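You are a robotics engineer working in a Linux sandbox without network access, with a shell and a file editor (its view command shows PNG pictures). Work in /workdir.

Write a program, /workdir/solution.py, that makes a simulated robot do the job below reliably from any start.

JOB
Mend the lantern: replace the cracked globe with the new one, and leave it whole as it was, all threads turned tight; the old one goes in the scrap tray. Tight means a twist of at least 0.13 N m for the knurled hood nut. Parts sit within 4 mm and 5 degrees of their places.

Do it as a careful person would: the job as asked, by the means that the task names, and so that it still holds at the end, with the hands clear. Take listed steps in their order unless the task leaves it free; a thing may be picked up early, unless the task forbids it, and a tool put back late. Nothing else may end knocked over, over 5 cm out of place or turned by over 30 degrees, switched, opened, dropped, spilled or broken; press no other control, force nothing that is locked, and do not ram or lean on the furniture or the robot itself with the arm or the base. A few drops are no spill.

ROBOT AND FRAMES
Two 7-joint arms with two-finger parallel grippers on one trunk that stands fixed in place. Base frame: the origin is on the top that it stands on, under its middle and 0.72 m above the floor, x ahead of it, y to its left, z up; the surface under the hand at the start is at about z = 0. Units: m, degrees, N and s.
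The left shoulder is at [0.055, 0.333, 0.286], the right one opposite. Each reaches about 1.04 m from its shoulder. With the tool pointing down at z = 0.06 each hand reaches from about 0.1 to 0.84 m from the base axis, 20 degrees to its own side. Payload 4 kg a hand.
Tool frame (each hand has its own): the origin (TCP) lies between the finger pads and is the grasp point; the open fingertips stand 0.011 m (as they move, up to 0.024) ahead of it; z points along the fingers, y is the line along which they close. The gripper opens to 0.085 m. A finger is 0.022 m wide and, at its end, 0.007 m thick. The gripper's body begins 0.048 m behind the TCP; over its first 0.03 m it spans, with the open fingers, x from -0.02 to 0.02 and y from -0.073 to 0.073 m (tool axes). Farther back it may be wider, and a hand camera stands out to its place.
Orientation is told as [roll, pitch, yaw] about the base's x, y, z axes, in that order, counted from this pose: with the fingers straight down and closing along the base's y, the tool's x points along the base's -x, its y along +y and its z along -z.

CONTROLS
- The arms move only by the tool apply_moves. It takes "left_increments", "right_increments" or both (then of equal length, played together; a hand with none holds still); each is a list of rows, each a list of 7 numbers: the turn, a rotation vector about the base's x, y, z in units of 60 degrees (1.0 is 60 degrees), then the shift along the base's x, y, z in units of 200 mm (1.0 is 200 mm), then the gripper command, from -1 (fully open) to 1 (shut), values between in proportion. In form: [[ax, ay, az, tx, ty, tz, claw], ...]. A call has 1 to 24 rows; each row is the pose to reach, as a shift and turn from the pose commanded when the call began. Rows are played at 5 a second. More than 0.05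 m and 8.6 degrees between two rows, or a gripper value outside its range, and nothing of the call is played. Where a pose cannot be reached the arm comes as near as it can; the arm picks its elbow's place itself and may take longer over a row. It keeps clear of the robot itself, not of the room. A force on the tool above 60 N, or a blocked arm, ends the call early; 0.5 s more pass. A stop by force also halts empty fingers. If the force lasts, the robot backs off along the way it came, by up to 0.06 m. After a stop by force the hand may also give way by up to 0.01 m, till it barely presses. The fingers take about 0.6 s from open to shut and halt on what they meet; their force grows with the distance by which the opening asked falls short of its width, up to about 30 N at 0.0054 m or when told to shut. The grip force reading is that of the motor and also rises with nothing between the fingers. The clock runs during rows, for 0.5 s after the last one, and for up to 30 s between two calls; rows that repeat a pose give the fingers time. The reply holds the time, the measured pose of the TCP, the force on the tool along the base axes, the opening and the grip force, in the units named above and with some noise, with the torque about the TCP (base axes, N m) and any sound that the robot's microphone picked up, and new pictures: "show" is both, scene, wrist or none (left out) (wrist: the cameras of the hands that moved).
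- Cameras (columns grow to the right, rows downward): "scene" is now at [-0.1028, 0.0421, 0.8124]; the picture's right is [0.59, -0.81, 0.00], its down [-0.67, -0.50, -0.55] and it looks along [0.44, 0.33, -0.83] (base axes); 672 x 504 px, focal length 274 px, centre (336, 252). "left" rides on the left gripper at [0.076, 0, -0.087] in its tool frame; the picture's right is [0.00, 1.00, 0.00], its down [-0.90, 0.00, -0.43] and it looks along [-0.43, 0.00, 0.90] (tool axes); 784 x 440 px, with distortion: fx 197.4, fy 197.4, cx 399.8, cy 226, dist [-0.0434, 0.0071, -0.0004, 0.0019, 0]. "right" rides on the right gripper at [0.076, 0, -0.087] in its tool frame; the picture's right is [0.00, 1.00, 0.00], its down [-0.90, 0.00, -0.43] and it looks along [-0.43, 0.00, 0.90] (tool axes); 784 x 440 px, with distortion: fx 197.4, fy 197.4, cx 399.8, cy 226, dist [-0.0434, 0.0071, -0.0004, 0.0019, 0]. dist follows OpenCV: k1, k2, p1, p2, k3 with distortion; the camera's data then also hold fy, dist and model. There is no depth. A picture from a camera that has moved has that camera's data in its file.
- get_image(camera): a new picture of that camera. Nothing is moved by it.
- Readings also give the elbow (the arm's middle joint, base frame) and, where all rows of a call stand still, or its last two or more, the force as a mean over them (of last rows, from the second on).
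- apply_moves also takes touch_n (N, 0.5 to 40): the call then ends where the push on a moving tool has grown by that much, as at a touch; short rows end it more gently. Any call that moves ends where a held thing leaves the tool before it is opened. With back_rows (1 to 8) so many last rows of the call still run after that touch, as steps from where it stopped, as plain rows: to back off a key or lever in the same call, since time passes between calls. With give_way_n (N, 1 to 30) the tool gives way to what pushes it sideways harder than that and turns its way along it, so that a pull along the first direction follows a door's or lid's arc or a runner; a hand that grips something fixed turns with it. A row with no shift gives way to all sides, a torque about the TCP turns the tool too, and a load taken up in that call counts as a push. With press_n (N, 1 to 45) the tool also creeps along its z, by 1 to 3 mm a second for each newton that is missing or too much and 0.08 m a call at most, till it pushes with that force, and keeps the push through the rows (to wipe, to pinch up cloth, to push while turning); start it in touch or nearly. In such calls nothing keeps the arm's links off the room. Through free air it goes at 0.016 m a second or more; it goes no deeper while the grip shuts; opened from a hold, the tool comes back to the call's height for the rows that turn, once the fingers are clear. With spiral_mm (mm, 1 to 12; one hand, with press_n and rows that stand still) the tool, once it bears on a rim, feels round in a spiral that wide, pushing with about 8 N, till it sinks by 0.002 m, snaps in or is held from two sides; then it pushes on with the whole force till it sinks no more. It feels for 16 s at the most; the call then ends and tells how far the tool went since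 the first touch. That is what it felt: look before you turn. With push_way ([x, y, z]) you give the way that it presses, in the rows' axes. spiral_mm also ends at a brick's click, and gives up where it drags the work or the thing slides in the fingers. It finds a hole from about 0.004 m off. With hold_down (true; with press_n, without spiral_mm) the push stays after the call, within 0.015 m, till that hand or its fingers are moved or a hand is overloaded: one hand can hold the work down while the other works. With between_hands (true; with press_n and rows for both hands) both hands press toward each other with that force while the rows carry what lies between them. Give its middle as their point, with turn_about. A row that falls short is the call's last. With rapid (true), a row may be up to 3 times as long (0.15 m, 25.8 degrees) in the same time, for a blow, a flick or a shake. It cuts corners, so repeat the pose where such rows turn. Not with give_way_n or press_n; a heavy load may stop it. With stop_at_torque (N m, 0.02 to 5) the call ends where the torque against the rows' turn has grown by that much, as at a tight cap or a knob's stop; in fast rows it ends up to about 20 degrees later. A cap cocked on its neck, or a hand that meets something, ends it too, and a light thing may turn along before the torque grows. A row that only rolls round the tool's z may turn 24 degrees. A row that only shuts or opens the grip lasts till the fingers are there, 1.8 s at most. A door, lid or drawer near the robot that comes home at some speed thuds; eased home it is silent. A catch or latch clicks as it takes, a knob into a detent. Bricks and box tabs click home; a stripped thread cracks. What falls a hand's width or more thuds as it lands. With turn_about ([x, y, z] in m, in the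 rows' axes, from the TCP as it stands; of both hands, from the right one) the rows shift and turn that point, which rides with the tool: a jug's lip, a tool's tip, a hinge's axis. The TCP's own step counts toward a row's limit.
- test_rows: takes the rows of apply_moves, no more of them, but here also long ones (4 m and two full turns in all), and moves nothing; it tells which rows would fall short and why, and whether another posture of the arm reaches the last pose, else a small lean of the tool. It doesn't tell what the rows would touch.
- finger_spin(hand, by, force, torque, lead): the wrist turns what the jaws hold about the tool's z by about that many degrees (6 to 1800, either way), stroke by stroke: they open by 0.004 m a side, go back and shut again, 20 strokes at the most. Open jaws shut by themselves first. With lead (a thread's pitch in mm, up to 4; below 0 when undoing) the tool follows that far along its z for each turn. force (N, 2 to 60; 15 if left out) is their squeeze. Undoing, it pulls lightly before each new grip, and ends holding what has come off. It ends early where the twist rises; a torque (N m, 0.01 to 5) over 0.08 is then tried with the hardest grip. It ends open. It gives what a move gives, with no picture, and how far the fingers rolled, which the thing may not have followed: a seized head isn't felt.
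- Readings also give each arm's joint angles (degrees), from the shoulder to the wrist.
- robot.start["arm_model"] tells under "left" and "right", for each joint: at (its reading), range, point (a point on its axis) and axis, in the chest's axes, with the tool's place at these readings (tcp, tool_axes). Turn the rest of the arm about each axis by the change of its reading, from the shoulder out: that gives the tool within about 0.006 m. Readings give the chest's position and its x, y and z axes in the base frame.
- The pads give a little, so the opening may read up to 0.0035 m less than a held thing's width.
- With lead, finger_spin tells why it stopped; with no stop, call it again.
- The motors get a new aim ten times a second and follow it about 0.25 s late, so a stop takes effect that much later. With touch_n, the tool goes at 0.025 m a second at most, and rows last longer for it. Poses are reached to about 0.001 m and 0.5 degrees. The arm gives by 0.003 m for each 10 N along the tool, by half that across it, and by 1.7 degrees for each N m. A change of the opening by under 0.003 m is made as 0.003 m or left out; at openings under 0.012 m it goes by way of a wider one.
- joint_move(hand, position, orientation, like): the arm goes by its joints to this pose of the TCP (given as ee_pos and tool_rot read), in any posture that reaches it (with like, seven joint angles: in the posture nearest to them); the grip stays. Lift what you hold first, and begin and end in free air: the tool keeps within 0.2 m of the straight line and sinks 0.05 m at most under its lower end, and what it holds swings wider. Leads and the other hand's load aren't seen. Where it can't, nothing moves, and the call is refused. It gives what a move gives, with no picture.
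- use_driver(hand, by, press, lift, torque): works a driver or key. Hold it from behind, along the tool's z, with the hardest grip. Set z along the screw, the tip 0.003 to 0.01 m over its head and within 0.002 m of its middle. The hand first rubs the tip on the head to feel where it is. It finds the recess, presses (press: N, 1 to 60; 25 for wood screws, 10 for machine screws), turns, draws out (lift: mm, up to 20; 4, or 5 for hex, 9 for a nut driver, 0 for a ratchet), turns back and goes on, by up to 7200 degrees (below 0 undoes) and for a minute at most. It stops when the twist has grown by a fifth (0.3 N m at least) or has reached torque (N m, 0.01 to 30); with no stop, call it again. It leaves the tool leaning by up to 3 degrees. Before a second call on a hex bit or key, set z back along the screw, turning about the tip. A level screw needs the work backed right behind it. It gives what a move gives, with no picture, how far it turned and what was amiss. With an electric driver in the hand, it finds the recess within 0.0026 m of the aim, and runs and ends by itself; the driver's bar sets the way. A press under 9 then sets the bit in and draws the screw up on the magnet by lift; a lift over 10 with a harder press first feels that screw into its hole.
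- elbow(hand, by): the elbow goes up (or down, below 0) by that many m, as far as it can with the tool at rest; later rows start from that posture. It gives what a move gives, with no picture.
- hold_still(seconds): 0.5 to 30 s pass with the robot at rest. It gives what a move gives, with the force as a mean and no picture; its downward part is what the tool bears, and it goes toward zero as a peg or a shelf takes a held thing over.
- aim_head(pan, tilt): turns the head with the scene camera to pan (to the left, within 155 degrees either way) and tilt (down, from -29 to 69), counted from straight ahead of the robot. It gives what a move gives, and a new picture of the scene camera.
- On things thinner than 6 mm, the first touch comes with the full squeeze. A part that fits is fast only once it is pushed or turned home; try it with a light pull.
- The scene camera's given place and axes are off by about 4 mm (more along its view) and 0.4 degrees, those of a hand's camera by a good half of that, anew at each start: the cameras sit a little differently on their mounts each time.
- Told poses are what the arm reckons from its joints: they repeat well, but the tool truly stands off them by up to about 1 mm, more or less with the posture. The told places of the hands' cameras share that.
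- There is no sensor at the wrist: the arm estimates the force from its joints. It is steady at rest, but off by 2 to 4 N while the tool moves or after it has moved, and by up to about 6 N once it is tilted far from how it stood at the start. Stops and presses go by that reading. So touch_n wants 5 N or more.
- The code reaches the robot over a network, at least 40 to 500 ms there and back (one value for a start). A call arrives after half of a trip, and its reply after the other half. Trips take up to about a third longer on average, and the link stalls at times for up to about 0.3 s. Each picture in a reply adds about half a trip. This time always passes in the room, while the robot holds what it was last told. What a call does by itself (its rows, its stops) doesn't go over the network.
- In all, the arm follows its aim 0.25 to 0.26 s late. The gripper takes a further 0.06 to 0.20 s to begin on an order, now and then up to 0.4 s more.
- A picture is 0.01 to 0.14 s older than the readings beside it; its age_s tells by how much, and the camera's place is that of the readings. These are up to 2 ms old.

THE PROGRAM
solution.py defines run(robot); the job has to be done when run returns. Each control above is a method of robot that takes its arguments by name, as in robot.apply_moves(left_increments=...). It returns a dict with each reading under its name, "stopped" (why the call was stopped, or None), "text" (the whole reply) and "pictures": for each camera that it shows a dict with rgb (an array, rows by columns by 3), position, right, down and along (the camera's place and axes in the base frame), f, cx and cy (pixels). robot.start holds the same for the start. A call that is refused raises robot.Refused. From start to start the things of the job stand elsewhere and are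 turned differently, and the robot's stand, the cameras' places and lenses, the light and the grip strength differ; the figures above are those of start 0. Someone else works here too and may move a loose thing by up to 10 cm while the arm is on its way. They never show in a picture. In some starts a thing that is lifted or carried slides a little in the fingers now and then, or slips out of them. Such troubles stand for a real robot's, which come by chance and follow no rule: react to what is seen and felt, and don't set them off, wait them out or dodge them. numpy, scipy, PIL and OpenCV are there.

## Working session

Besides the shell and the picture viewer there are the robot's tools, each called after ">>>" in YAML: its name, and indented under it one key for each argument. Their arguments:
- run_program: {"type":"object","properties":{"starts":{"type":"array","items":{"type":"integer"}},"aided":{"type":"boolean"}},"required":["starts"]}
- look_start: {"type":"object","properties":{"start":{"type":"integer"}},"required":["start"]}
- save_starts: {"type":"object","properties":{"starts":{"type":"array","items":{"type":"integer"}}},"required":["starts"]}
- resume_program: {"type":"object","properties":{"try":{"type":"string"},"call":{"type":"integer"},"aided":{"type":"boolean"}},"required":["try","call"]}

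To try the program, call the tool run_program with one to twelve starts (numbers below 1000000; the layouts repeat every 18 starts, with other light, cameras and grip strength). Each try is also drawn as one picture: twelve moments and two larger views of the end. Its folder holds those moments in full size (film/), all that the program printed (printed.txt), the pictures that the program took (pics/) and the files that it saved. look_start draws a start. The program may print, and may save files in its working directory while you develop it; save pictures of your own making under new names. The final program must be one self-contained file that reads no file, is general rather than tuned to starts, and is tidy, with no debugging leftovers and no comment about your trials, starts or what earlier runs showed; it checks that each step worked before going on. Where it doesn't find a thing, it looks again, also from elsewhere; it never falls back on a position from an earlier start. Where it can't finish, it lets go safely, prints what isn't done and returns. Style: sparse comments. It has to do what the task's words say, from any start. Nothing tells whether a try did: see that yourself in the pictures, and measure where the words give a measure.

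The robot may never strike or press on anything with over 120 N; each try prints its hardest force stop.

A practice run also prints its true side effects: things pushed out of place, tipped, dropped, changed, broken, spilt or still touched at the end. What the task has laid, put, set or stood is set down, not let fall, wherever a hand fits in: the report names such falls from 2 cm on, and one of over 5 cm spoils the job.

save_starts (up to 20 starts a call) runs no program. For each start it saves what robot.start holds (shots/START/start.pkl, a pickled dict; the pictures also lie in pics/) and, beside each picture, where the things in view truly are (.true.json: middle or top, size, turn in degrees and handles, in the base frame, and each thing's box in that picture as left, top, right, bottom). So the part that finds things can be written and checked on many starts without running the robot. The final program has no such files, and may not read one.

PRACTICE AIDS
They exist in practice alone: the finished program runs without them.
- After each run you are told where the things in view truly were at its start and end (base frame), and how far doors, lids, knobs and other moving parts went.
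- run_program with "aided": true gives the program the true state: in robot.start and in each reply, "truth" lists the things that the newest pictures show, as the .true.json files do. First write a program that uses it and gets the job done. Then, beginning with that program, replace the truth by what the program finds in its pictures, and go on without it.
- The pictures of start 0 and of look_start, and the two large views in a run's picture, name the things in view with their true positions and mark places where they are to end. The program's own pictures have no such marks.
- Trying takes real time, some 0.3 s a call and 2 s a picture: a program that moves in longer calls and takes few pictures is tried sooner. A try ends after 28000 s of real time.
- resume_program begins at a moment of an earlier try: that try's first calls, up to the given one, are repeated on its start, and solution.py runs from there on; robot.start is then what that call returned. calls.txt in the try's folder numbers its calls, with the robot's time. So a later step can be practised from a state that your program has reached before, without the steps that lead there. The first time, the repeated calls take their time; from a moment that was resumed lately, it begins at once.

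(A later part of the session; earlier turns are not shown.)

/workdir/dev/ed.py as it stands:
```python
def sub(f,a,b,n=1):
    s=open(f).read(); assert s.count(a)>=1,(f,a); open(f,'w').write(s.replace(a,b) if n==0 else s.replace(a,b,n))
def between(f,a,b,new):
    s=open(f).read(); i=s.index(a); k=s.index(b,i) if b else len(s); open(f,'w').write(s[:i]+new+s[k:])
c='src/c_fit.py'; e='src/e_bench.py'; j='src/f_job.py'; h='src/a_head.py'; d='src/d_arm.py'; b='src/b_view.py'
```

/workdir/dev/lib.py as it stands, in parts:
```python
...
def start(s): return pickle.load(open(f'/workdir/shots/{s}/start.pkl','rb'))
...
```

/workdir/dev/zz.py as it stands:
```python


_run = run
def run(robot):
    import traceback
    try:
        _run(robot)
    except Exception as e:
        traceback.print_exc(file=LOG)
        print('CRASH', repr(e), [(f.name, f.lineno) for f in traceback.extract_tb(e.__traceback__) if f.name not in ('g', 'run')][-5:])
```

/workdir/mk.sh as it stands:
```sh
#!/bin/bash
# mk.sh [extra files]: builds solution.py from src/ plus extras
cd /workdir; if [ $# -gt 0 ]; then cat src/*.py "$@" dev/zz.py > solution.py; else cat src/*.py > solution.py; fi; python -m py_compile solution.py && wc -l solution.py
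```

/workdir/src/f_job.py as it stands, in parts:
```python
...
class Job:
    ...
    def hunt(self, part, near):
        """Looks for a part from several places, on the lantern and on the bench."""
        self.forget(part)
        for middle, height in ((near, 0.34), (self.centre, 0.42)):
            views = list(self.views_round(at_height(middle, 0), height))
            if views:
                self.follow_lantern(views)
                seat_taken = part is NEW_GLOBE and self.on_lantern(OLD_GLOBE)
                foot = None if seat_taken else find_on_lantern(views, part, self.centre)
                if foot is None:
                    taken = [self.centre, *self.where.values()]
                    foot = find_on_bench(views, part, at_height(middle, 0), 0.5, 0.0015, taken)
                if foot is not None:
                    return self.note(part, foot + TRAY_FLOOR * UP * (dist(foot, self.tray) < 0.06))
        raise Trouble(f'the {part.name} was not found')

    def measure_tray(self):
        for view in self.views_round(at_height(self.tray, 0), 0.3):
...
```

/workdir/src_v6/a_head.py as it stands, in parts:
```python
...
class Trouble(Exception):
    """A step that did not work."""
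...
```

>>> run_program:
  starts: [400,401,402,403,404,405,406,407,408,409,410,411]

```text
start 400: the program ran to its end; ended at 875 s after 380 calls; force stops 0; side effects: none; picture: runs/033_start400/film.png
truly, at the start (base frame, m): globe middle [0.581, 0.36, 0.039], turned 144.0 degrees; globe guard middle [0.382, 0.212, 0.132], turned 45.0 degrees; lantern hood middle [0.382, 0.212, 0.195], turned 45.0 degrees; knurled hood nut middle [0.382, 0.212, 0.221], turned 45.0 degrees; cracked globe middle [0.382, 0.212, 0.129], turned 45.0 degrees; scrap top [0.184, -0.014, 0.004], turned 45.0 degrees; lantern leaflet middle [0.407, 0.552, 0.133], turned 39.0 degrees; storm lantern middle [0.38, 0.21, 0.11], turned 45.0 degrees
truly, at the end (base frame, m): globe middle [0.381, 0.21, 0.129], turned 110.0 degrees; globe guard middle [0.382, 0.211, 0.132], turned 47.0 degrees; lantern hood middle [0.381, 0.211, 0.195], turned 44.0 degrees; knurled hood nut middle [0.381, 0.211, 0.221], turned -115.0 degrees; cracked globe middle [0.184, -0.014, 0.043], turned -36.0 degrees; scrap top [0.184, -0.014, 0.004], turned 45.0 degrees; storm lantern middle [0.38, 0.209, 0.11], turned 45.0 degrees; lantern leaflet middle [0.407, 0.552, 0.133], turned 39.0 degrees
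The lantern is mended.

start 401: the program ran to its end; ended at 802 s after 387 calls; force stops 0; side effects: none; picture: runs/033_start401/film.png
truly, at the start (base frame, m): globe middle [0.181, 0.296, 0.039], turned -3.0 degrees; globe guard middle [0.12, 0.12, 0.132], turned 90.0 degrees; lantern hood middle [0.12, 0.12, 0.195], turned 90.0 degrees; knurled hood nut middle [0.12, 0.12, 0.221], turned 90.0 degrees; cracked globe middle [0.12, 0.12, 0.129], turned 90.0 degrees; scrap top [0.14, -0.18, 0.004], turned 90.0 degrees
truly, at the end (base frame, m): globe middle [0.119, 0.122, 0.129], turned -54.0 degrees; globe guard middle [0.12, 0.121, 0.132], turned 91.0 degrees; lantern hood middle [0.118, 0.122, 0.195], turned 90.0 degrees; knurled hood nut middle [0.118, 0.122, 0.221], turned -35.0 degrees; cracked globe middle [0.141, -0.178, 0.043], turned 103.0 degrees; scrap top [0.14, -0.18, 0.004], turned 90.0 degrees; storm lantern middle [0.118, 0.119, 0.11], turned 87.0 degrees; lantern leaflet middle [-0.123, 0.365, 0.133], turned 83.0 degrees
The lantern is mended.

start 402: the program ran to its end; ended at 909 s after 413 calls; force stops 0; side effects: none; picture: runs/033_start402/film.png
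truly, at the start (base frame, m): globe middle [0.482, 0.319, 0.039], turned -43.0 degrees; globe guard middle [0.382, 0.212, 0.132], turned 45.0 degrees; lantern hood middle [0.382, 0.212, 0.195], turned 45.0 degrees; knurled hood nut middle [0.382, 0.212, 0.221], turned 45.0 degrees; cracked globe middle [0.382, 0.212, 0.129], turned 45.0 degrees; scrap top [0.184, -0.014, 0.004], turned 45.0 degrees; lantern leaflet middle [0.296, 0.517, 0.133], turned 27.0 degrees; storm lantern middle [0.38, 0.21, 0.11], turned 45.0 degrees; scrap tray middle [0.184, -0.014, 0.015], turned 45.0 degrees
truly, at the end (base frame, m): globe middle [0.382, 0.212, 0.129], turned -23.0 degrees; globe guard middle [0.383, 0.212, 0.132], turned 45.0 degrees; lantern hood middle [0.382, 0.212, 0.195], turned 43.0 degrees; knurled hood nut middle [0.381, 0.212, 0.221], turned -71.0 degrees; cracked globe middle [0.184, -0.014, 0.043], turned -36.0 degrees; scrap top [0.184, -0.014, 0.004], turned 45.0 degrees; storm lantern middle [0.379, 0.211, 0.11], turned 42.0 degrees; lantern leaflet middle [0.296, 0.517, 0.133], turned 27.0 degrees
The lantern is mended.

start 403: the program ran to its end; ended at 786 s after 386 calls; force stops 0; side effects: none; picture: runs/033_start403/film.png
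truly, at the start (base frame, m): globe middle [0.105, 0.122, 0.039], turned 74.0 degrees; globe guard middle [0.255, 0.354, 0.132], turned -135.0 degrees; lantern hood middle [0.255, 0.354, 0.195], turned -135.0 degrees; knurled hood nut middle [0.255, 0.354, 0.221], turned -135.0 degrees; cracked globe middle [0.255, 0.354, 0.129], turned -135.0 degrees; scrap top [0.453, 0.58, 0.004], turned -135.0 degrees; lantern leaflet middle [0.407, 0.115, 0.133], turned -138.0 degrees; storm lantern middle [0.256, 0.355, 0.11], turned -135.0 degrees
truly, at the end (base frame, m): globe middle [0.255, 0.353, 0.129], turned 159.0 degrees; globe guard middle [0.254, 0.353, 0.132], turned -135.0 degrees; lantern hood middle [0.255, 0.353, 0.195], turned -134.0 degrees; knurled hood nut middle [0.254, 0.353, 0.221], turned 91.0 degrees; cracked globe middle [0.451, 0.579, 0.043], turned -131.0 degrees; scrap top [0.453, 0.58, 0.004], turned -135.0 degrees; storm lantern middle [0.256, 0.355, 0.11], turned -135.0 degrees; lantern leaflet middle [0.407, 0.115, 0.133], turned -138.0 degrees
The lantern is mended.

start 404: the program ran to its end; ended at 784 s after 377 calls; force stops 0; side effects: none; picture: runs/033_start404/film.png
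truly, at the start (base frame, m): globe middle [0.194, 0.154, 0.039], turned 111.0 degrees; globe guard middle [0.212, -0.042, 0.132], turned 135.0 degrees; lantern hood middle [0.212, -0.042, 0.195], turned 135.0 degrees; knurled hood nut middle [0.212, -0.042, 0.221], turned 135.0 degrees; cracked globe middle [0.212, -0.042, 0.129], turned 135.0 degrees; scrap top [0.438, -0.241, 0.004], turned 135.0 degrees; storm lantern middle [0.214, -0.044, 0.11], turned 135.0 degrees
truly, at the end (base frame, m): globe middle [0.212, -0.044, 0.129], turned 88.0 degrees; globe guard middle [0.212, -0.044, 0.132], turned 131.0 degrees; lantern hood middle [0.211, -0.043, 0.195], turned 136.0 degrees; knurled hood nut middle [0.212, -0.043, 0.221], turned 5.0 degrees; cracked globe middle [0.438, -0.243, 0.043], turned 115.0 degrees; scrap top [0.438, -0.241, 0.004], turned 135.0 degrees; storm lantern middle [0.213, -0.045, 0.11], turned 135.0 degrees
The lantern is mended.

start 405: the program ran to its end; ended at 822 s after 381 calls; force stops 0; side effects: none; picture: runs/033_start405/film.png
truly, at the start (base frame, m): globe middle [0.201, 0.166, 0.039], turned -116.0 degrees; globe guard middle [0.212, -0.042, 0.132], turned 135.0 degrees; lantern hood middle [0.212, -0.042, 0.195], turned 135.0 degrees; knurled hood nut middle [0.212, -0.042, 0.221], turned 135.0 degrees; cracked globe middle [0.212, -0.042, 0.129], turned 135.0 degrees; scrap top [0.438, -0.241, 0.004], turned 135.0 degrees; storm lantern middle [0.214, -0.044, 0.11], turned 135.0 degrees
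truly, at the end (base frame, m): globe middle [0.214, -0.043, 0.129], turned -138.0 degrees; globe guard middle [0.214, -0.044, 0.132], turned 134.0 degrees; lantern hood middle [0.214, -0.042, 0.195], turned 136.0 degrees; knurled hood nut middle [0.213, -0.042, 0.221], turned 12.0 degrees; cracked globe middle [0.438, -0.24, 0.043], turned 117.0 degrees; scrap top [0.438, -0.241, 0.004], turned 135.0 degrees; storm lantern middle [0.215, -0.044, 0.11], turned 134.0 degrees
The lantern is mended.

start 406: the program ran to its end; ended at 802 s after 383 calls; force stops 0; side effects: none; picture: runs/033_start406/film.png
truly, at the start (base frame, m): globe middle [0.463, 0.301, 0.039], turned 56.0 degrees; globe guard middle [0.311, 0.141, 0.132], turned 45.0 degrees; lantern hood middle [0.311, 0.141, 0.195], turned 45.0 degrees; knurled hood nut middle [0.311, 0.141, 0.221], turned 45.0 degrees; cracked globe middle [0.311, 0.141, 0.129], turned 45.0 degrees; scrap top [0.113, -0.085, 0.004], turned 45.0 degrees; lantern leaflet middle [0.353, 0.543, 0.133], turned 54.0 degrees; storm lantern middle [0.309, 0.14, 0.11], turned 45.0 degrees
truly, at the end (base frame, m): globe middle [0.31, 0.141, 0.129], turned 3.0 degrees; globe guard middle [0.31, 0.141, 0.132], turned 42.0 degrees; lantern hood middle [0.31, 0.142, 0.195], turned 44.0 degrees; knurled hood nut middle [0.311, 0.141, 0.221], turned -144.0 degrees; cracked globe middle [0.112, -0.084, 0.043], turned -22.0 degrees; scrap top [0.113, -0.085, 0.004], turned 45.0 degrees; storm lantern middle [0.309, 0.139, 0.11], turned 45.0 degrees
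The lantern is mended.

start 407: the program ran to its end; ended at 837 s after 323 calls; force stops 0; side effects: none; picture: runs/033_start407/film.png
truly, at the start (base frame, m): globe middle [0.125, 0.147, 0.039], turned 74.0 degrees; globe guard middle [0.255, 0.283, 0.132], turned -135.0 degrees; lantern hood middle [0.255, 0.283, 0.195], turned -135.0 degrees; knurled hood nut middle [0.255, 0.283, 0.221], turned -135.0 degrees; cracked globe middle [0.255, 0.283, 0.129], turned -135.0 degrees; scrap top [0.453, 0.509, 0.004], turned -135.0 degrees; lantern leaflet middle [0.341, -0.003, 0.133], turned -120.0 degrees; storm lantern middle [0.256, 0.285, 0.11], turned -135.0 degrees
truly, at the end (base frame, m): globe middle [0.125, 0.257, 0.041], turned 29.0 degrees; globe guard middle [0.653, 0.525, 0.043], turned -96.0 degrees; heat baffle middle [0.495, 0.343, 0.018], turned -119.0 degrees; lantern hood middle [0.629, 0.421, 0.018], turned -116.0 degrees; knurled hood nut middle [0.535, 0.282, 0.008], turned 109.0 degrees; cracked globe middle [0.451, 0.509, 0.043], turned -107.0 degrees; scrap top [0.453, 0.509, 0.004], turned -135.0 degrees; storm lantern middle [0.256, 0.285, 0.11], turned -135.0 degrees; lantern leaflet middle [0.341, -0.003, 0.133], turned -120.0 degrees
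Stopped, because the new globe was not found. Not done: put on the new globe, put on the globe guard, put on the heat baffle, put on the hood, screw the hood nut tight.

start 408: the program ran to its end; ended at 982 s after 442 calls; force stops 0; side effects: none; picture: runs/033_start408/film.png
truly, at the start (base frame, m): globe middle [0.514, 0.32, 0.039], turned -109.0 degrees; globe guard middle [0.311, 0.141, 0.132], turned 45.0 degrees; lantern hood middle [0.311, 0.141, 0.195], turned 45.0 degrees; knurled hood nut middle [0.311, 0.141, 0.221], turned 45.0 degrees; cracked globe middle [0.311, 0.141, 0.129], turned 45.0 degrees; scrap top [0.113, -0.085, 0.004], turned 45.0 degrees; storm lantern middle [0.309, 0.14, 0.11], turned 45.0 degrees; lantern leaflet middle [0.284, 0.541, 0.133], turned 36.0 degrees
truly, at the end (base frame, m): globe middle [0.311, 0.139, 0.129], turned -167.0 degrees; globe guard middle [0.311, 0.139, 0.132], turned 41.0 degrees; lantern hood middle [0.311, 0.139, 0.195], turned 35.0 degrees; knurled hood nut middle [0.311, 0.14, 0.221], turned -85.0 degrees; cracked globe middle [0.114, -0.084, 0.043], turned -21.0 degrees; scrap top [0.113, -0.085, 0.004], turned 45.0 degrees; storm lantern middle [0.309, 0.138, 0.11], turned 44.0 degrees
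The lantern is mended.

start 409: the program ran to its end; ended at 932 s after 377 calls; force stops 0; side effects: none; picture: runs/033_start409/film.png
truly, at the start (base frame, m): globe middle [0.478, 0.337, 0.039], turned 114.0 degrees; globe guard middle [0.382, 0.212, 0.132], turned 45.0 degrees; lantern hood middle [0.382, 0.212, 0.195], turned 45.0 degrees; knurled hood nut middle [0.382, 0.212, 0.221], turned 45.0 degrees; cracked globe middle [0.382, 0.212, 0.129], turned 45.0 degrees; scrap top [0.184, -0.014, 0.004], turned 45.0 degrees; storm lantern middle [0.38, 0.21, 0.11], turned 45.0 degrees; lantern leaflet middle [0.28, 0.576, 0.133], turned 46.0 degrees
truly, at the end (base frame, m): globe middle [0.381, 0.212, 0.129], turned 113.0 degrees; globe guard middle [0.379, 0.211, 0.132], turned 47.0 degrees; lantern hood middle [0.381, 0.211, 0.195], turned 45.0 degrees; knurled hood nut middle [0.382, 0.212, 0.221], turned -116.0 degrees; cracked globe middle [0.184, -0.012, 0.043], turned -36.0 degrees; scrap top [0.184, -0.014, 0.004], turned 45.0 degrees; storm lantern middle [0.38, 0.21, 0.11], turned 44.0 degrees
The lantern is mended.

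start 410: the program ran to its end; ended at 780 s after 373 calls; force stops 0; side effects: none; picture: runs/033_start410/film.png
truly, at the start (base frame, m): globe middle [0.123, 0.169, 0.039], turned -58.0 degrees; globe guard middle [0.255, 0.283, 0.132], turned -135.0 degrees; lantern hood middle [0.255, 0.283, 0.195], turned -135.0 degrees; knurled hood nut middle [0.255, 0.283, 0.221], turned -135.0 degrees; cracked globe middle [0.255, 0.283, 0.129], turned -135.0 degrees; scrap top [0.453, 0.509, 0.004], turned -135.0 degrees; lantern leaflet middle [0.364, -0.035, 0.133], turned -126.0 degrees; storm lantern middle [0.256, 0.285, 0.11], turned -135.0 degrees
truly, at the end (base frame, m): globe middle [0.255, 0.282, 0.129], turned -6.0 degrees; globe guard middle [0.254, 0.282, 0.132], turned -140.0 degrees; lantern hood middle [0.254, 0.282, 0.195], turned -138.0 degrees; knurled hood nut middle [0.254, 0.282, 0.221], turned 81.0 degrees; cracked globe middle [0.453, 0.508, 0.043], turned -108.0 degrees; scrap top [0.453, 0.509, 0.004], turned -135.0 degrees; storm lantern middle [0.256, 0.284, 0.11], turned -138.0 degrees; lantern leaflet middle [0.364, -0.035, 0.133], turned -126.0 degrees
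The lantern is mended.

start 411: the program ran to its end; ended at 727 s after 359 calls; force stops 0; side effects: none; picture: runs/033_start411/film.png
truly, at the start (base frame, m): globe middle [0.506, 0.204, 0.039], turned -22.0 degrees; globe guard middle [0.311, 0.141, 0.132], turned 45.0 degrees; lantern hood middle [0.311, 0.141, 0.195], turned 45.0 degrees; knurled hood nut middle [0.311, 0.141, 0.221], turned 45.0 degrees; cracked globe middle [0.311, 0.141, 0.129], turned 45.0 degrees; scrap top [0.113, -0.085, 0.004], turned 45.0 degrees; lantern leaflet middle [0.356, 0.571, 0.133], turned 51.0 degrees; storm lantern middle [0.309, 0.14, 0.11], turned 45.0 degrees
truly, at the end (base frame, m): globe middle [0.31, 0.142, 0.129], turned -53.0 degrees; globe guard middle [0.31, 0.142, 0.132], turned 44.0 degrees; lantern hood middle [0.31, 0.142, 0.195], turned 44.0 degrees; knurled hood nut middle [0.311, 0.141, 0.221], turned 40.0 degrees; cracked globe middle [0.113, -0.083, 0.043], turned -20.0 degrees; scrap top [0.113, -0.085, 0.004], turned 45.0 degrees; storm lantern middle [0.309, 0.14, 0.11], turned 45.0 degrees
The lantern is mended.
```

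View /workdir/runs/033_start407/film.png

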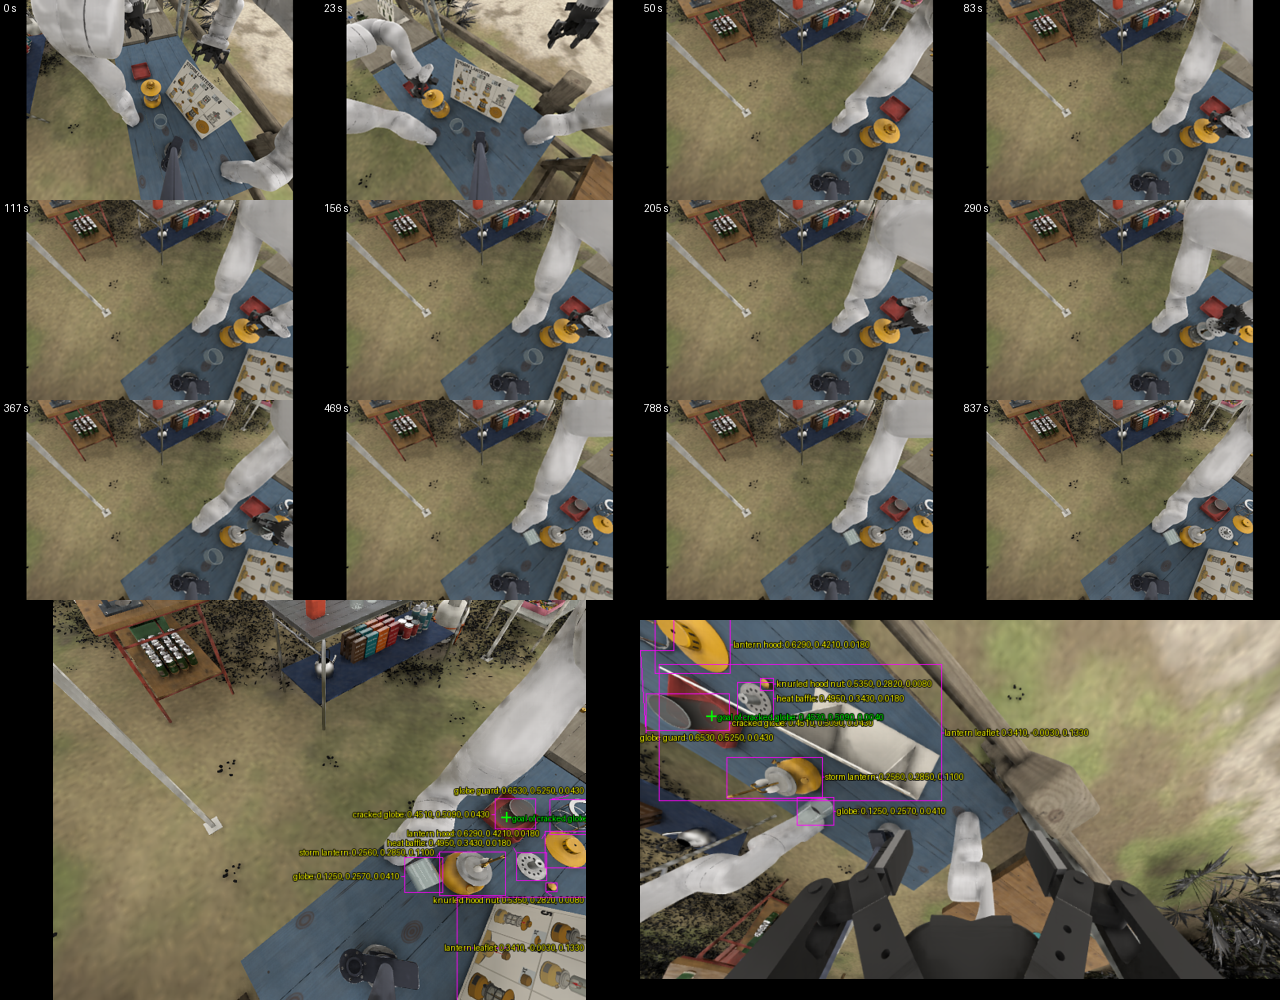

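```bash
cd /workdir/runs/033_start407; cp -r ../../src ../../src_v7; cp ../../solution.py ../../solution_v7.py; ls; ls pics | wc -l; wc -l calls.txt; tail -n 100 calls.txt | cut -c1-200
```

```text
calls.txt
film
film.png
pics
printed.txt
solution.py
174
323 calls.txt
224 472.3 s apply_moves
225 472.4 s get_image
226 474.4 s apply_moves
227 474.5 s get_image
228 477.3 s apply_moves
229 477.3 s get_image
230 480.4 s apply_moves
231 480.4 s get_image
232 482.4 s apply_moves
233 485.8 s apply_moves
234 489.2 s apply_moves
235 489.2 s get_image
236 522.6 s apply_moves
237 524.4 s apply_moves
238 524.5 s get_image
239 526.6 s apply_moves
240 526.7 s get_image
241 529.0 s apply_moves
242 529.0 s get_image
243 531.2 s apply_moves
244 531.3 s get_image
245 534.3 s apply_moves
246 534.3 s get_image
247 537.8 s apply_moves
248 541.1 s apply_moves
249 542.3 s apply_moves
250 542.4 s get_image
251 575.4 s apply_moves
252 575.5 s get_image
253 577.6 s apply_moves
254 577.7 s get_image
255 580.5 s apply_moves
256 580.6 s get_image
257 582.6 s apply_moves
258 582.7 s get_image
259 586.5 s apply_moves
260 586.6 s get_image
261 587.8 s apply_moves
262 591.2 s apply_moves
263 594.6 s apply_moves
264 594.6 s get_image
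265 628.0 s apply_moves
266 629.8 s apply_moves
267 629.9 s get_image
268 632.0 s apply_moves
269 632.1 s get_image
270 634.9 s apply_moves
271 635.0 s get_image
272 637.0 s apply_moves
273 637.1 s get_image
274 640.7 s apply_moves
275 640.8 s get_image
276 642.0 s apply_moves
277 645.4 s apply_moves
278 648.8 s apply_moves
279 648.8 s get_image
280 681.8 s apply_moves
281 681.9 s get_image
282 684.2 s apply_moves
283 684.3 s get_image
284 687.1 s apply_moves
285 687.1 s get_image
286 689.2 s apply_moves
287 689.3 s get_image
288 692.9 s apply_moves
289 692.9 s get_image
290 694.1 s apply_moves
291 697.6 s apply_moves
292 701.0 s apply_moves
293 701.1 s get_image
294 734.5 s apply_moves
295 736.2 s apply_moves
296 736.3 s get_image
297 738.5 s apply_moves
298 738.6 s get_image
299 740.7 s apply_moves
300 740.7 s get_image
301 743.5 s apply_moves
302 743.6 s get_image
303 746.6 s apply_moves
304 746.7 s get_image
305 748.1 s apply_moves
306 751.6 s apply_moves
307 755.0 s apply_moves
308 755.0 s get_image
309 788.0 s apply_moves
310 788.1 s get_image
311 790.1 s apply_moves
312 790.2 s get_image
313 792.6 s apply_moves
314 792.7 s get_image
315 794.7 s apply_moves
316 794.8 s get_image
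317 798.4 s apply_moves
318 798.4 s get_image
319 799.7 s apply_moves
320 803.1 s apply_moves
321 806.4 s apply_moves
322 806.5 s get_image
323 837.3 s apply_moves
```

```bash
cd /workdir/runs/033_start407 && sed -n 190,226p calls.txt | tr '\n' ';'; echo; ls pics | grep png | tr '\n' ' ' | cut -c1-1600; cat ../../dev/mont.py
```

```text
190 394.8 s apply_moves;191 396.0 s elbow;192 397.4 s apply_moves;193 397.5 s get_image;194 399.5 s elbow;195 400.6 s apply_moves;196 401.4 s apply_moves;197 401.4 s get_image;198 403.4 s apply_moves;199 403.4 s get_image;200 406.3 s apply_moves;201 407.8 s apply_moves;202 409.5 s apply_moves;203 410.6 s apply_moves;204 412.4 s apply_moves;205 413.4 s apply_moves;206 415.3 s apply_moves;207 416.5 s apply_moves;208 418.5 s apply_moves;209 418.6 s get_image;210 420.7 s apply_moves;211 420.8 s get_image;212 423.0 s apply_moves;213 423.1 s get_image;214 425.2 s apply_moves;215 425.3 s get_image;216 428.4 s apply_moves;217 428.4 s get_image;218 431.9 s apply_moves;219 435.2 s apply_moves;220 436.4 s apply_moves;221 436.5 s get_image;222 469.5 s apply_moves;223 469.6 s get_image;224 472.3 s apply_moves;225 472.4 s get_image;226 474.4 s apply_moves;
000_left.png 000_right.png 000_scene.png 001_scene.png 007_left.png 009_left.png 012_left.png 014_left.png 017_left.png 018_scene.png 019_scene.png 023_left.png 025_left.png 028_left.png 030_left.png 033_left.png 038_left.png 045_left.png 123_left.png 134_left.png 140_left.png 149_left.png 157_left.png 158_left.png 165_left.png 175_left.png 178_left.png 186_left.png 195_left.png 199_left.png 203_left.png 210_left.png 217_left.png 218_left.png 222_left.png 224_left.png 229_left.png 233_left.png 235_left.png 246_left.png 248_left.png 250_left.png 252_left.png 254_left.png 259_left.png 262_left.png 264_left.png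 266_left.png 268_left.png 270_left.png 274_left.png 278_left.png 280_left.png 282_left.png 284_left.png 286_left.png 290_left.png 293_left.png 295_left.png 297_left.png 299_left.png 301_left.png 305_left.png 309_left.png 311_left.png 313_left.png 315_left.png 317_left.png 321_left.png 324_left.png 326_left.png 328_left.png 330_left.png 332_left.png 336_left.png 340_left.png 342_left.png 344_left.png 346_left.png 348_left.png 352_left.png 355_left.png 357_left.png 359_left.png 361_left.png 363_left.png 367_left.png 
import sys, pickle
from PIL import Image
# mont.py out cols scale [crop l,t,r,b | -] files...
out, cols, sc, crop = sys.argv[1], int(sys.argv[2]), float(sys.argv[3]), sys.argv[4]
ims = []
for f in sys.argv[5:]:
    im = Image.fromarray(pickle.load(open(f, 'rb'))['pic']['rgb']) if f.endswith('.pkl') else Image.open(f).convert('RGB')
    if crop != '-': im = im.crop(tuple(map(int, crop.split(','))))
    ims.append(im.resize((int(im.width * sc), int(im.height * sc)), Image.LANCZOS))
w = max(i.width for i in ims); h = max(i.height for i in ims)
W = Image.new('RGB', (w * cols, h * ((len(ims) + cols - 1) // cols)))
for k, im in enumerate(ims): W.paste(im, (w * (k % cols), h * (k // cols)))
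W.save(out)
```

```bash
cd /workdir/runs/033_start407/pics && python ../../../dev/mont.py /workdir/m407.png 2 0.9 - 229_left.png 233_left.png 235_left.png 246_left.png 248_left.png 250_left.png
```

```text
(no output)
```

View /workdir/m407.png

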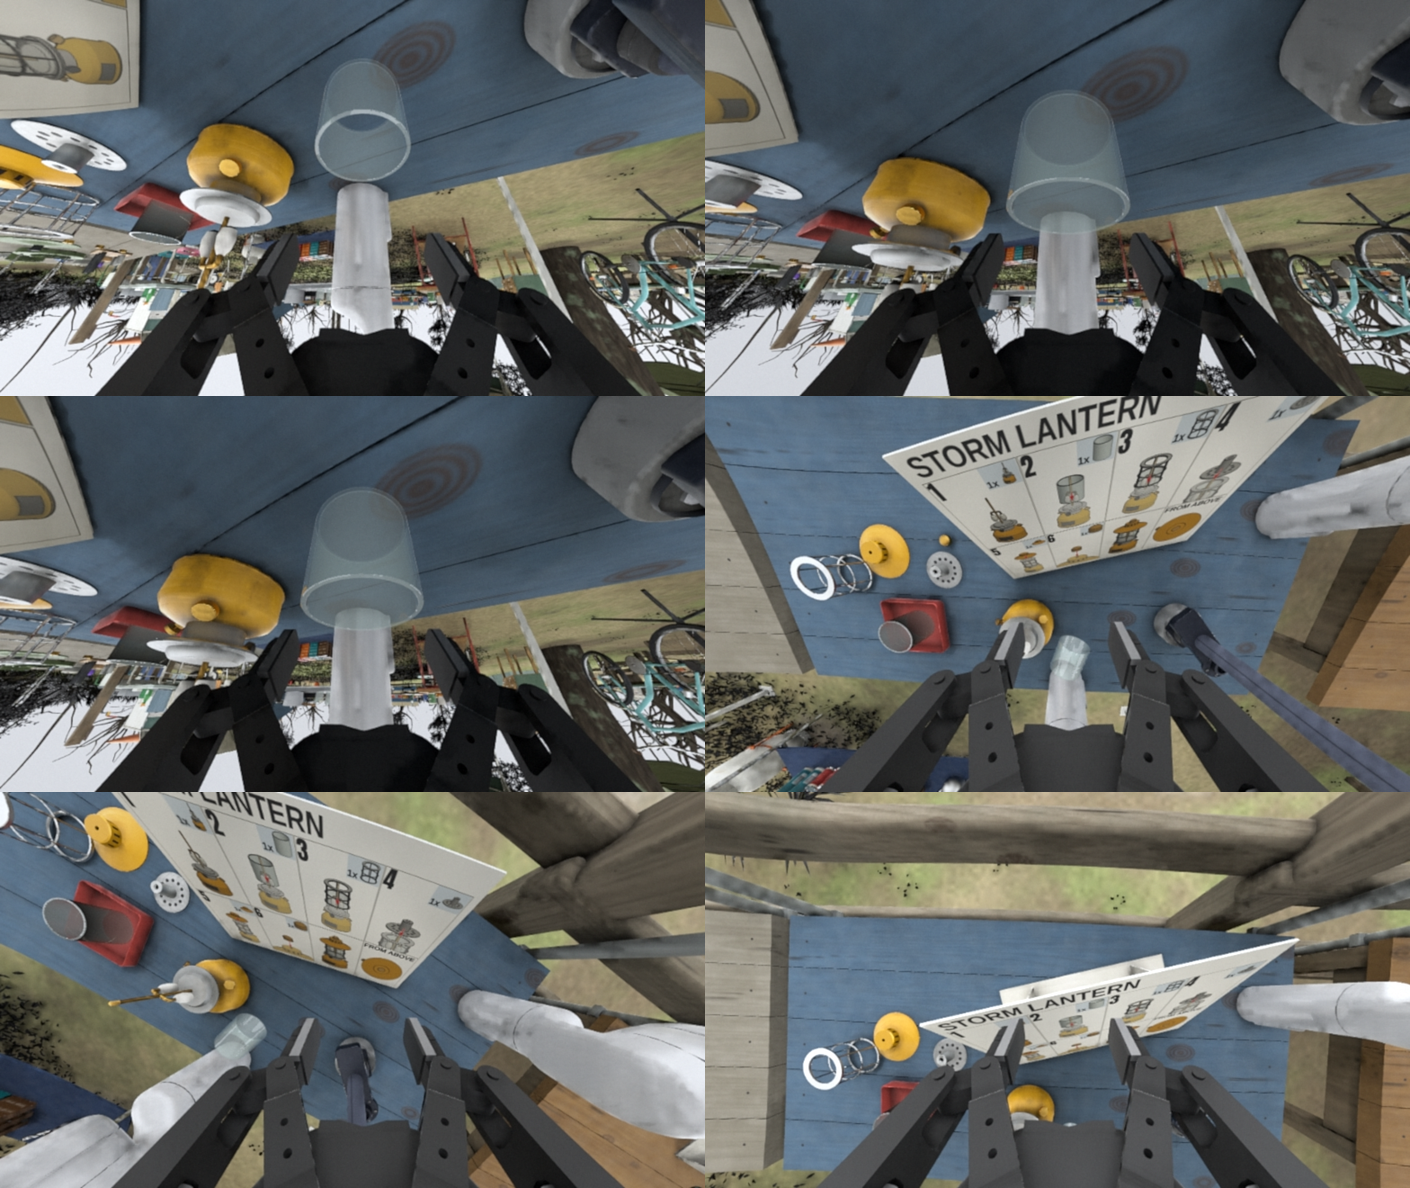

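```bash
cd /workdir && cat > solution.py <<'EOF'
def run(robot):
    print(robot.start['text'][:1500])
    print(robot.start.get('stopped'))
EOF
```

```text
(no output)
```

>>> resume_program:
  try: "033_start407"
  call: 204
  aided: true

```text
start 407: the program ran to its end; ended at 412 s after 0 calls; force stops 0; side effects: none; picture: runs/034_start407/film.png
truly, at the start (base frame, m): globe middle [0.125, 0.147, 0.039], turned 74.0 degrees; globe guard middle [0.255, 0.283, 0.132], turned -135.0 degrees; lantern hood middle [0.255, 0.283, 0.195], turned -135.0 degrees; knurled hood nut middle [0.255, 0.283, 0.221], turned -135.0 degrees; cracked globe middle [0.255, 0.283, 0.129], turned -135.0 degrees; scrap top [0.453, 0.509, 0.004], turned -135.0 degrees; lantern leaflet middle [0.341, -0.003, 0.133], turned -120.0 degrees; storm lantern middle [0.256, 0.285, 0.11], turned -135.0 degrees
truly, at the end (base frame, m): globe middle [0.125, 0.258, 0.041], turned 29.0 degrees; globe guard middle [0.653, 0.525, 0.043], turned -96.0 degrees; heat baffle middle [0.495, 0.343, 0.018], turned -119.0 degrees; lantern hood middle [0.629, 0.421, 0.018], turned -116.0 degrees; knurled hood nut middle [0.535, 0.282, 0.008], turned 109.0 degrees; cracked globe middle [0.451, 0.509, 0.043], turned -107.0 degrees; scrap top [0.453, 0.509, 0.004], turned -135.0 degrees; storm lantern middle [0.256, 0.285, 0.11], turned -135.0 degrees; lantern leaflet middle [0.341, -0.003, 0.133], turned -120.0 degrees; scrap tray middle [0.453, 0.509, 0.015], turned -135.0 degrees
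time: 412.4
left_ee_pos: [0.1889, 0.2135, 0.205]
left_tool_rot: [0.3, -34.5, 137.0]
left_force: [0.5, -0.4, -0.8]
left_torque: [-0.04, 0.25, -0.21]
left_grip_width: 0.0693
left_gripper_force: 0.1
left_joint angles: [34.6, 18.4, -9.5, 117.6, 1.9, 78.7, -2.5]
left_elbow: [0.172, 0.2591, 0.6851]
right_ee_pos: [0.3304, -0.3299, 0.4805]
right_tool_rot: [-0.1, 0.1, -179.8]
right_force: [-0.2, 0.8, -1.9]
right_torque: [-0.02, 0.14, 0.06]
right_grip_width: 0.0853
right_gripper_force: 0.0
right_joint angles: [0.9, -4.5, 1.2, 78.9, 0.0, 105.5, 0.4]
right_elbow: [0.0271, -0.336, 0.7051]
left joints allow a turn about the tool's z of: [270.0, -270.0]
chest position: [0.0001, 0.0001, 0.2858]
chest axes: [[1.0, 0.0, 0.0], [0.0, 1.0, 0.0], [0.0, 0.0, 1.0]]
head pan, tilt: [98.0, 62.1]
stopped in row 7 (left hand): the held thing left the tool; the commanded pose is now the measured one
stopped in row 7 (left hand): the held thing left the tool; the commanded pose is now the measured one
```

```bash
cd /workdir && python - <<'EOF'
exec(open('/workdir/dev/ed.py').read())
sub(j, "        raise Trouble(f'the {part.name} was not found')\n\n    def measure_tray", "        raise Trouble(f'the {part.name} was not found standing upright')\n\n    def measure_tray")
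EOF
./mk.sh && diff solution.py solution_v7.py; cp solution.py solution_v8.py; rm -rf src_v8; cp -r src src_v8
```

```text
1543 solution.py
1104c1104
<         raise Trouble(f'the {part.name} was not found standing upright')
---
>         raise Trouble(f'the {part.name} was not found')
```

>>> run_program:
  starts: [412,413,414,415,416,417,418,419,420,421,422,423]

```text
start 412: the program ran to its end; ended at 949 s after 389 calls; force stops 0; side effects: none; picture: runs/035_start412/film.png
truly, at the start (base frame, m): globe middle [0.463, 0.192, 0.039], turned -117.0 degrees; globe guard middle [0.311, 0.141, 0.132], turned 45.0 degrees; lantern hood middle [0.311, 0.141, 0.195], turned 45.0 degrees; knurled hood nut middle [0.311, 0.141, 0.221], turned 45.0 degrees; cracked globe middle [0.311, 0.141, 0.129], turned 45.0 degrees; scrap top [0.113, -0.085, 0.004], turned 45.0 degrees; storm lantern middle [0.309, 0.14, 0.11], turned 45.0 degrees; lantern leaflet middle [0.313, 0.582, 0.133], turned 51.0 degrees
truly, at the end (base frame, m): globe middle [0.311, 0.142, 0.129], turned -105.0 degrees; globe guard middle [0.311, 0.14, 0.132], turned 43.0 degrees; lantern hood middle [0.312, 0.14, 0.195], turned 37.0 degrees; knurled hood nut middle [0.312, 0.141, 0.221], turned -84.0 degrees; cracked globe middle [0.113, -0.083, 0.043], turned -21.0 degrees; scrap top [0.113, -0.085, 0.004], turned 45.0 degrees; storm lantern middle [0.31, 0.139, 0.11], turned 44.0 degrees
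The lantern is mended.

start 413: the program ran to its end; ended at 850 s after 376 calls; force stops 0; side effects: none; picture: runs/035_start413/film.png
truly, at the start (base frame, m): globe middle [0.028, 0.15, 0.039], turned -144.0 degrees; globe guard middle [0.255, 0.283, 0.132], turned -135.0 degrees; lantern hood middle [0.255, 0.283, 0.195], turned -135.0 degrees; knurled hood nut middle [0.255, 0.283, 0.221], turned -135.0 degrees; cracked globe middle [0.255, 0.283, 0.129], turned -135.0 degrees; scrap top [0.453, 0.509, 0.004], turned -135.0 degrees; lantern leaflet middle [0.3, 0.005, 0.133], turned -122.0 degrees; storm lantern middle [0.256, 0.285, 0.11], turned -135.0 degrees; scrap tray middle [0.453, 0.509, 0.015], turned -135.0 degrees
truly, at the end (base frame, m): globe middle [0.256, 0.283, 0.129], turned -118.0 degrees; globe guard middle [0.255, 0.282, 0.132], turned -136.0 degrees; lantern hood middle [0.255, 0.283, 0.195], turned -135.0 degrees; knurled hood nut middle [0.255, 0.283, 0.221], turned 83.0 degrees; cracked globe middle [0.452, 0.508, 0.043], turned -107.0 degrees; scrap top [0.453, 0.509, 0.004], turned -135.0 degrees; storm lantern middle [0.256, 0.285, 0.11], turned -135.0 degrees; lantern leaflet middle [0.3, 0.005, 0.133], turned -122.0 degrees
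The lantern is mended.

start 414: the program ran to its end; ended at 775 s after 382 calls; force stops 0; side effects: none; picture: runs/035_start414/film.png
truly, at the start (base frame, m): globe middle [0.153, 0.187, 0.039], turned 76.0 degrees; globe guard middle [0.255, 0.283, 0.132], turned -135.0 degrees; lantern hood middle [0.255, 0.283, 0.195], turned -135.0 degrees; knurled hood nut middle [0.255, 0.283, 0.221], turned -135.0 degrees; cracked globe middle [0.255, 0.283, 0.129], turned -135.0 degrees; scrap top [0.453, 0.509, 0.004], turned -135.0 degrees; lantern leaflet middle [0.37, 0.014, 0.133], turned -133.0 degrees; storm lantern middle [0.256, 0.285, 0.11], turned -135.0 degrees; scrap tray middle [0.453, 0.509, 0.015], turned -135.0 degrees
truly, at the end (base frame, m): globe middle [0.255, 0.282, 0.129], turned 148.0 degrees; globe guard middle [0.254, 0.283, 0.131], turned -138.0 degrees; lantern hood middle [0.255, 0.283, 0.195], turned -135.0 degrees; knurled hood nut middle [0.255, 0.283, 0.221], turned 82.0 degrees; cracked globe middle [0.452, 0.508, 0.043], turned -108.0 degrees; scrap top [0.453, 0.509, 0.004], turned -135.0 degrees; storm lantern middle [0.256, 0.285, 0.11], turned -135.0 degrees; lantern leaflet middle [0.37, 0.014, 0.133], turned -133.0 degrees
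The lantern is mended.

start 415: the program ran to its end; ended at 1209 s after 759 calls; force stops 0; side effects: none; picture: runs/035_start415/film.png
truly, at the start (base frame, m): globe middle [0.493, 0.244, 0.039], turned 142.0 degrees; globe guard middle [0.311, 0.142, 0.132], turned 45.0 degrees; lantern hood middle [0.311, 0.142, 0.195], turned 45.0 degrees; knurled hood nut middle [0.311, 0.142, 0.221], turned 45.0 degrees; cracked globe middle [0.311, 0.142, 0.129], turned 45.0 degrees; scrap top [0.113, -0.085, 0.004], turned 45.0 degrees; storm lantern middle [0.309, 0.14, 0.11], turned 45.0 degrees; scrap tray middle [0.113, -0.085, 0.015], turned 45.0 degrees
truly, at the end (base frame, m): 
Stopped, because the hood nut did not go into its place. Not done: screw the hood nut tight.

start 416: the program ran to its end; ended at 915 s after 371 calls; force stops 0; side effects: none; picture: runs/035_start416/film.png
truly, at the start (base frame, m): globe middle [0.431, 0.263, 0.039], turned -17.0 degrees; globe guard middle [0.311, 0.142, 0.132], turned 45.0 degrees; lantern hood middle [0.311, 0.142, 0.195], turned 45.0 degrees; knurled hood nut middle [0.311, 0.142, 0.221], turned 45.0 degrees; cracked globe middle [0.311, 0.142, 0.129], turned 45.0 degrees; scrap top [0.113, -0.085, 0.004], turned 45.0 degrees; storm lantern middle [0.309, 0.14, 0.11], turned 45.0 degrees
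truly, at the end (base frame, m): globe middle [0.311, 0.142, 0.129], turned -14.0 degrees; globe guard middle [0.311, 0.141, 0.132], turned 41.0 degrees; lantern hood middle [0.312, 0.141, 0.195], turned 47.0 degrees; knurled hood nut middle [0.311, 0.142, 0.221], turned -122.0 degrees; cracked globe middle [0.112, -0.083, 0.043], turned -21.0 degrees; scrap top [0.113, -0.085, 0.004], turned 45.0 degrees; storm lantern middle [0.309, 0.14, 0.11], turned 44.0 degrees
The lantern is mended.

start 417: the program ran to its end; ended at 867 s after 387 calls; force stops 0; side effects: none; picture: runs/035_start417/film.png
truly, at the start (base frame, m): globe middle [0.153, 0.168, 0.039], turned 96.0 degrees; globe guard middle [0.255, 0.283, 0.132], turned -135.0 degrees; lantern hood middle [0.255, 0.283, 0.195], turned -135.0 degrees; knurled hood nut middle [0.255, 0.283, 0.221], turned -135.0 degrees; cracked globe middle [0.255, 0.283, 0.129], turned -135.0 degrees; scrap top [0.453, 0.509, 0.004], turned -135.0 degrees; lantern leaflet middle [0.396, -0.018, 0.133], turned -126.0 degrees; storm lantern middle [0.256, 0.285, 0.11], turned -135.0 degrees
truly, at the end (base frame, m): globe middle [0.254, 0.282, 0.129], turned 152.0 degrees; globe guard middle [0.253, 0.283, 0.132], turned -137.0 degrees; lantern hood middle [0.254, 0.283, 0.195], turned -135.0 degrees; knurled hood nut middle [0.254, 0.283, 0.221], turned -144.0 degrees; cracked globe middle [0.452, 0.508, 0.043], turned -107.0 degrees; scrap top [0.453, 0.509, 0.004], turned -135.0 degrees; storm lantern middle [0.256, 0.285, 0.11], turned -135.0 degrees; lantern leaflet middle [0.396, -0.018, 0.133], turned -126.0 degrees
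The lantern is mended.

start 418: the program ran to its end; ended at 830 s after 380 calls; force stops 0; side effects: none; picture: runs/035_start418/film.png
truly, at the start (base frame, m): globe middle [0.581, 0.36, 0.039], turned 144.0 degrees; globe guard middle [0.382, 0.212, 0.132], turned 45.0 degrees; lantern hood middle [0.382, 0.212, 0.195], turned 45.0 degrees; knurled hood nut middle [0.382, 0.212, 0.221], turned 45.0 degrees; cracked globe middle [0.382, 0.212, 0.129], turned 45.0 degrees; scrap top [0.184, -0.014, 0.004], turned 45.0 degrees; lantern leaflet middle [0.407, 0.552, 0.133], turned 39.0 degrees; storm lantern middle [0.38, 0.21, 0.11], turned 45.0 degrees; scrap tray middle [0.184, -0.014, 0.015], turned 45.0 degrees
truly, at the end (base frame, m): globe middle [0.384, 0.213, 0.129], turned 119.0 degrees; globe guard middle [0.384, 0.213, 0.132], turned 44.0 degrees; lantern hood middle [0.383, 0.212, 0.195], turned 44.0 degrees; knurled hood nut middle [0.384, 0.213, 0.221], turned -113.0 degrees; cracked globe middle [0.184, -0.015, 0.043], turned -35.0 degrees; scrap top [0.184, -0.014, 0.004], turned 45.0 degrees; storm lantern middle [0.382, 0.211, 0.11], turned 44.0 degrees; lantern leaflet middle [0.407, 0.552, 0.133], turned 39.0 degrees
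The lantern is mended.

start 419: the program ran to its end; ended at 758 s after 380 calls; force stops 0; side effects: none; picture: runs/035_start419/film.png
truly, at the start (base frame, m): globe middle [0.181, 0.296, 0.039], turned -3.0 degrees; globe guard middle [0.12, 0.12, 0.132], turned 90.0 degrees; lantern hood middle [0.12, 0.12, 0.195], turned 90.0 degrees; knurled hood nut middle [0.12, 0.12, 0.221], turned 90.0 degrees; cracked globe middle [0.12, 0.12, 0.129], turned 90.0 degrees; scrap top [0.14, -0.18, 0.004], turned 90.0 degrees
truly, at the end (base frame, m): globe middle [0.117, 0.12, 0.129], turned -62.0 degrees; globe guard middle [0.116, 0.119, 0.132], turned 89.0 degrees; lantern hood middle [0.117, 0.12, 0.195], turned 88.0 degrees; knurled hood nut middle [0.117, 0.119, 0.221], turned -46.0 degrees; cracked globe middle [0.139, -0.18, 0.043], turned 113.0 degrees; scrap top [0.14, -0.18, 0.004], turned 90.0 degrees; storm lantern middle [0.117, 0.117, 0.11], turned 89.0 degrees; lantern leaflet middle [-0.123, 0.365, 0.133], turned 83.0 degrees
The lantern is mended.

start 420: the program ran to its end; ended at 827 s after 364 calls; force stops 0; side effects: none; picture: runs/035_start420/film.png
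truly, at the start (base frame, m): globe middle [0.482, 0.319, 0.039], turned -43.0 degrees; globe guard middle [0.382, 0.212, 0.132], turned 45.0 degrees; lantern hood middle [0.382, 0.212, 0.195], turned 45.0 degrees; knurled hood nut middle [0.382, 0.212, 0.221], turned 45.0 degrees; cracked globe middle [0.382, 0.212, 0.129], turned 45.0 degrees; scrap top [0.184, -0.014, 0.004], turned 45.0 degrees; storm lantern middle [0.38, 0.21, 0.11], turned 45.0 degrees
truly, at the end (base frame, m): globe middle [0.381, 0.212, 0.129], turned -22.0 degrees; globe guard middle [0.38, 0.212, 0.132], turned 46.0 degrees; lantern hood middle [0.382, 0.211, 0.195], turned 45.0 degrees; knurled hood nut middle [0.382, 0.212, 0.221], turned 24.0 degrees; cracked globe middle [0.185, -0.014, 0.043], turned -36.0 degrees; scrap top [0.184, -0.014, 0.004], turned 45.0 degrees; storm lantern middle [0.38, 0.21, 0.11], turned 45.0 degrees; lantern leaflet middle [0.295, 0.517, 0.133], turned 27.0 degrees
The lantern is mended.

start 421: the program ran to its end; ended at 811 s after 396 calls; force stops 0; side effects: none; picture: runs/035_start421/film.png
truly, at the start (base frame, m): globe middle [0.105, 0.122, 0.039], turned 74.0 degrees; globe guard middle [0.255, 0.354, 0.132], turned -135.0 degrees; lantern hood middle [0.255, 0.354, 0.195], turned -135.0 degrees; knurled hood nut middle [0.255, 0.354, 0.221], turned -135.0 degrees; cracked globe middle [0.255, 0.354, 0.129], turned -135.0 degrees; scrap top [0.453, 0.58, 0.004], turned -135.0 degrees; lantern leaflet middle [0.407, 0.115, 0.133], turned -138.0 degrees; storm lantern middle [0.256, 0.355, 0.11], turned -135.0 degrees
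truly, at the end (base frame, m): globe middle [0.256, 0.353, 0.129], turned 171.0 degrees; globe guard middle [0.255, 0.353, 0.132], turned -135.0 degrees; lantern hood middle [0.256, 0.354, 0.195], turned -135.0 degrees; knurled hood nut middle [0.255, 0.353, 0.221], turned 93.0 degrees; cracked globe middle [0.452, 0.578, 0.043], turned -130.0 degrees; scrap top [0.453, 0.58, 0.004], turned -135.0 degrees; storm lantern middle [0.257, 0.355, 0.11], turned -135.0 degrees; lantern leaflet middle [0.407, 0.115, 0.133], turned -138.0 degrees
The lantern is mended.

start 422: the program ran to its end; ended at 841 s after 419 calls; force stops 0; side effects: none; picture: runs/035_start422/film.png
truly, at the start (base frame, m): globe middle [0.194, 0.154, 0.039], turned 111.0 degrees; globe guard middle [0.212, -0.042, 0.132], turned 135.0 degrees; lantern hood middle [0.212, -0.042, 0.195], turned 135.0 degrees; knurled hood nut middle [0.212, -0.042, 0.221], turned 135.0 degrees; cracked globe middle [0.212, -0.042, 0.129], turned 135.0 degrees; scrap top [0.438, -0.24, 0.004], turned 135.0 degrees; storm lantern middle [0.214, -0.044, 0.11], turned 135.0 degrees; scrap tray middle [0.438, -0.24, 0.015], turned 135.0 degrees
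truly, at the end (base frame, m): globe middle [0.212, -0.043, 0.129], turned 85.0 degrees; globe guard middle [0.213, -0.044, 0.132], turned 134.0 degrees; lantern hood middle [0.212, -0.043, 0.195], turned 137.0 degrees; knurled hood nut middle [0.212, -0.043, 0.221], turned 7.0 degrees; cracked globe middle [0.437, -0.241, 0.043], turned 116.0 degrees; scrap top [0.438, -0.24, 0.004], turned 135.0 degrees; storm lantern middle [0.213, -0.045, 0.11], turned 135.0 degrees
The lantern is mended.

start 423: the program ran to its end; ended at 854 s after 381 calls; force stops 0; side effects: none; picture: runs/035_start423/film.png
truly, at the start (base frame, m): globe middle [0.201, 0.166, 0.039], turned -116.0 degrees; globe guard middle [0.212, -0.042, 0.132], turned 135.0 degrees; lantern hood middle [0.212, -0.042, 0.195], turned 135.0 degrees; knurled hood nut middle [0.212, -0.042, 0.221], turned 135.0 degrees; cracked globe middle [0.212, -0.042, 0.129], turned 135.0 degrees; scrap top [0.438, -0.241, 0.004], turned 135.0 degrees; storm lantern middle [0.214, -0.044, 0.11], turned 135.0 degrees; scrap tray middle [0.438, -0.241, 0.015], turned 135.0 degrees
truly, at the end (base frame, m): globe middle [0.213, -0.043, 0.129], turned -138.0 degrees; globe guard middle [0.212, -0.043, 0.132], turned 134.0 degrees; lantern hood middle [0.212, -0.043, 0.195], turned 136.0 degrees; knurled hood nut middle [0.212, -0.042, 0.221], turned -1.0 degrees; cracked globe middle [0.439, -0.241, 0.043], turned 106.0 degrees; scrap top [0.438, -0.241, 0.004], turned 135.0 degrees; storm lantern middle [0.214, -0.044, 0.11], turned 135.0 degrees
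The lantern is mended.
```

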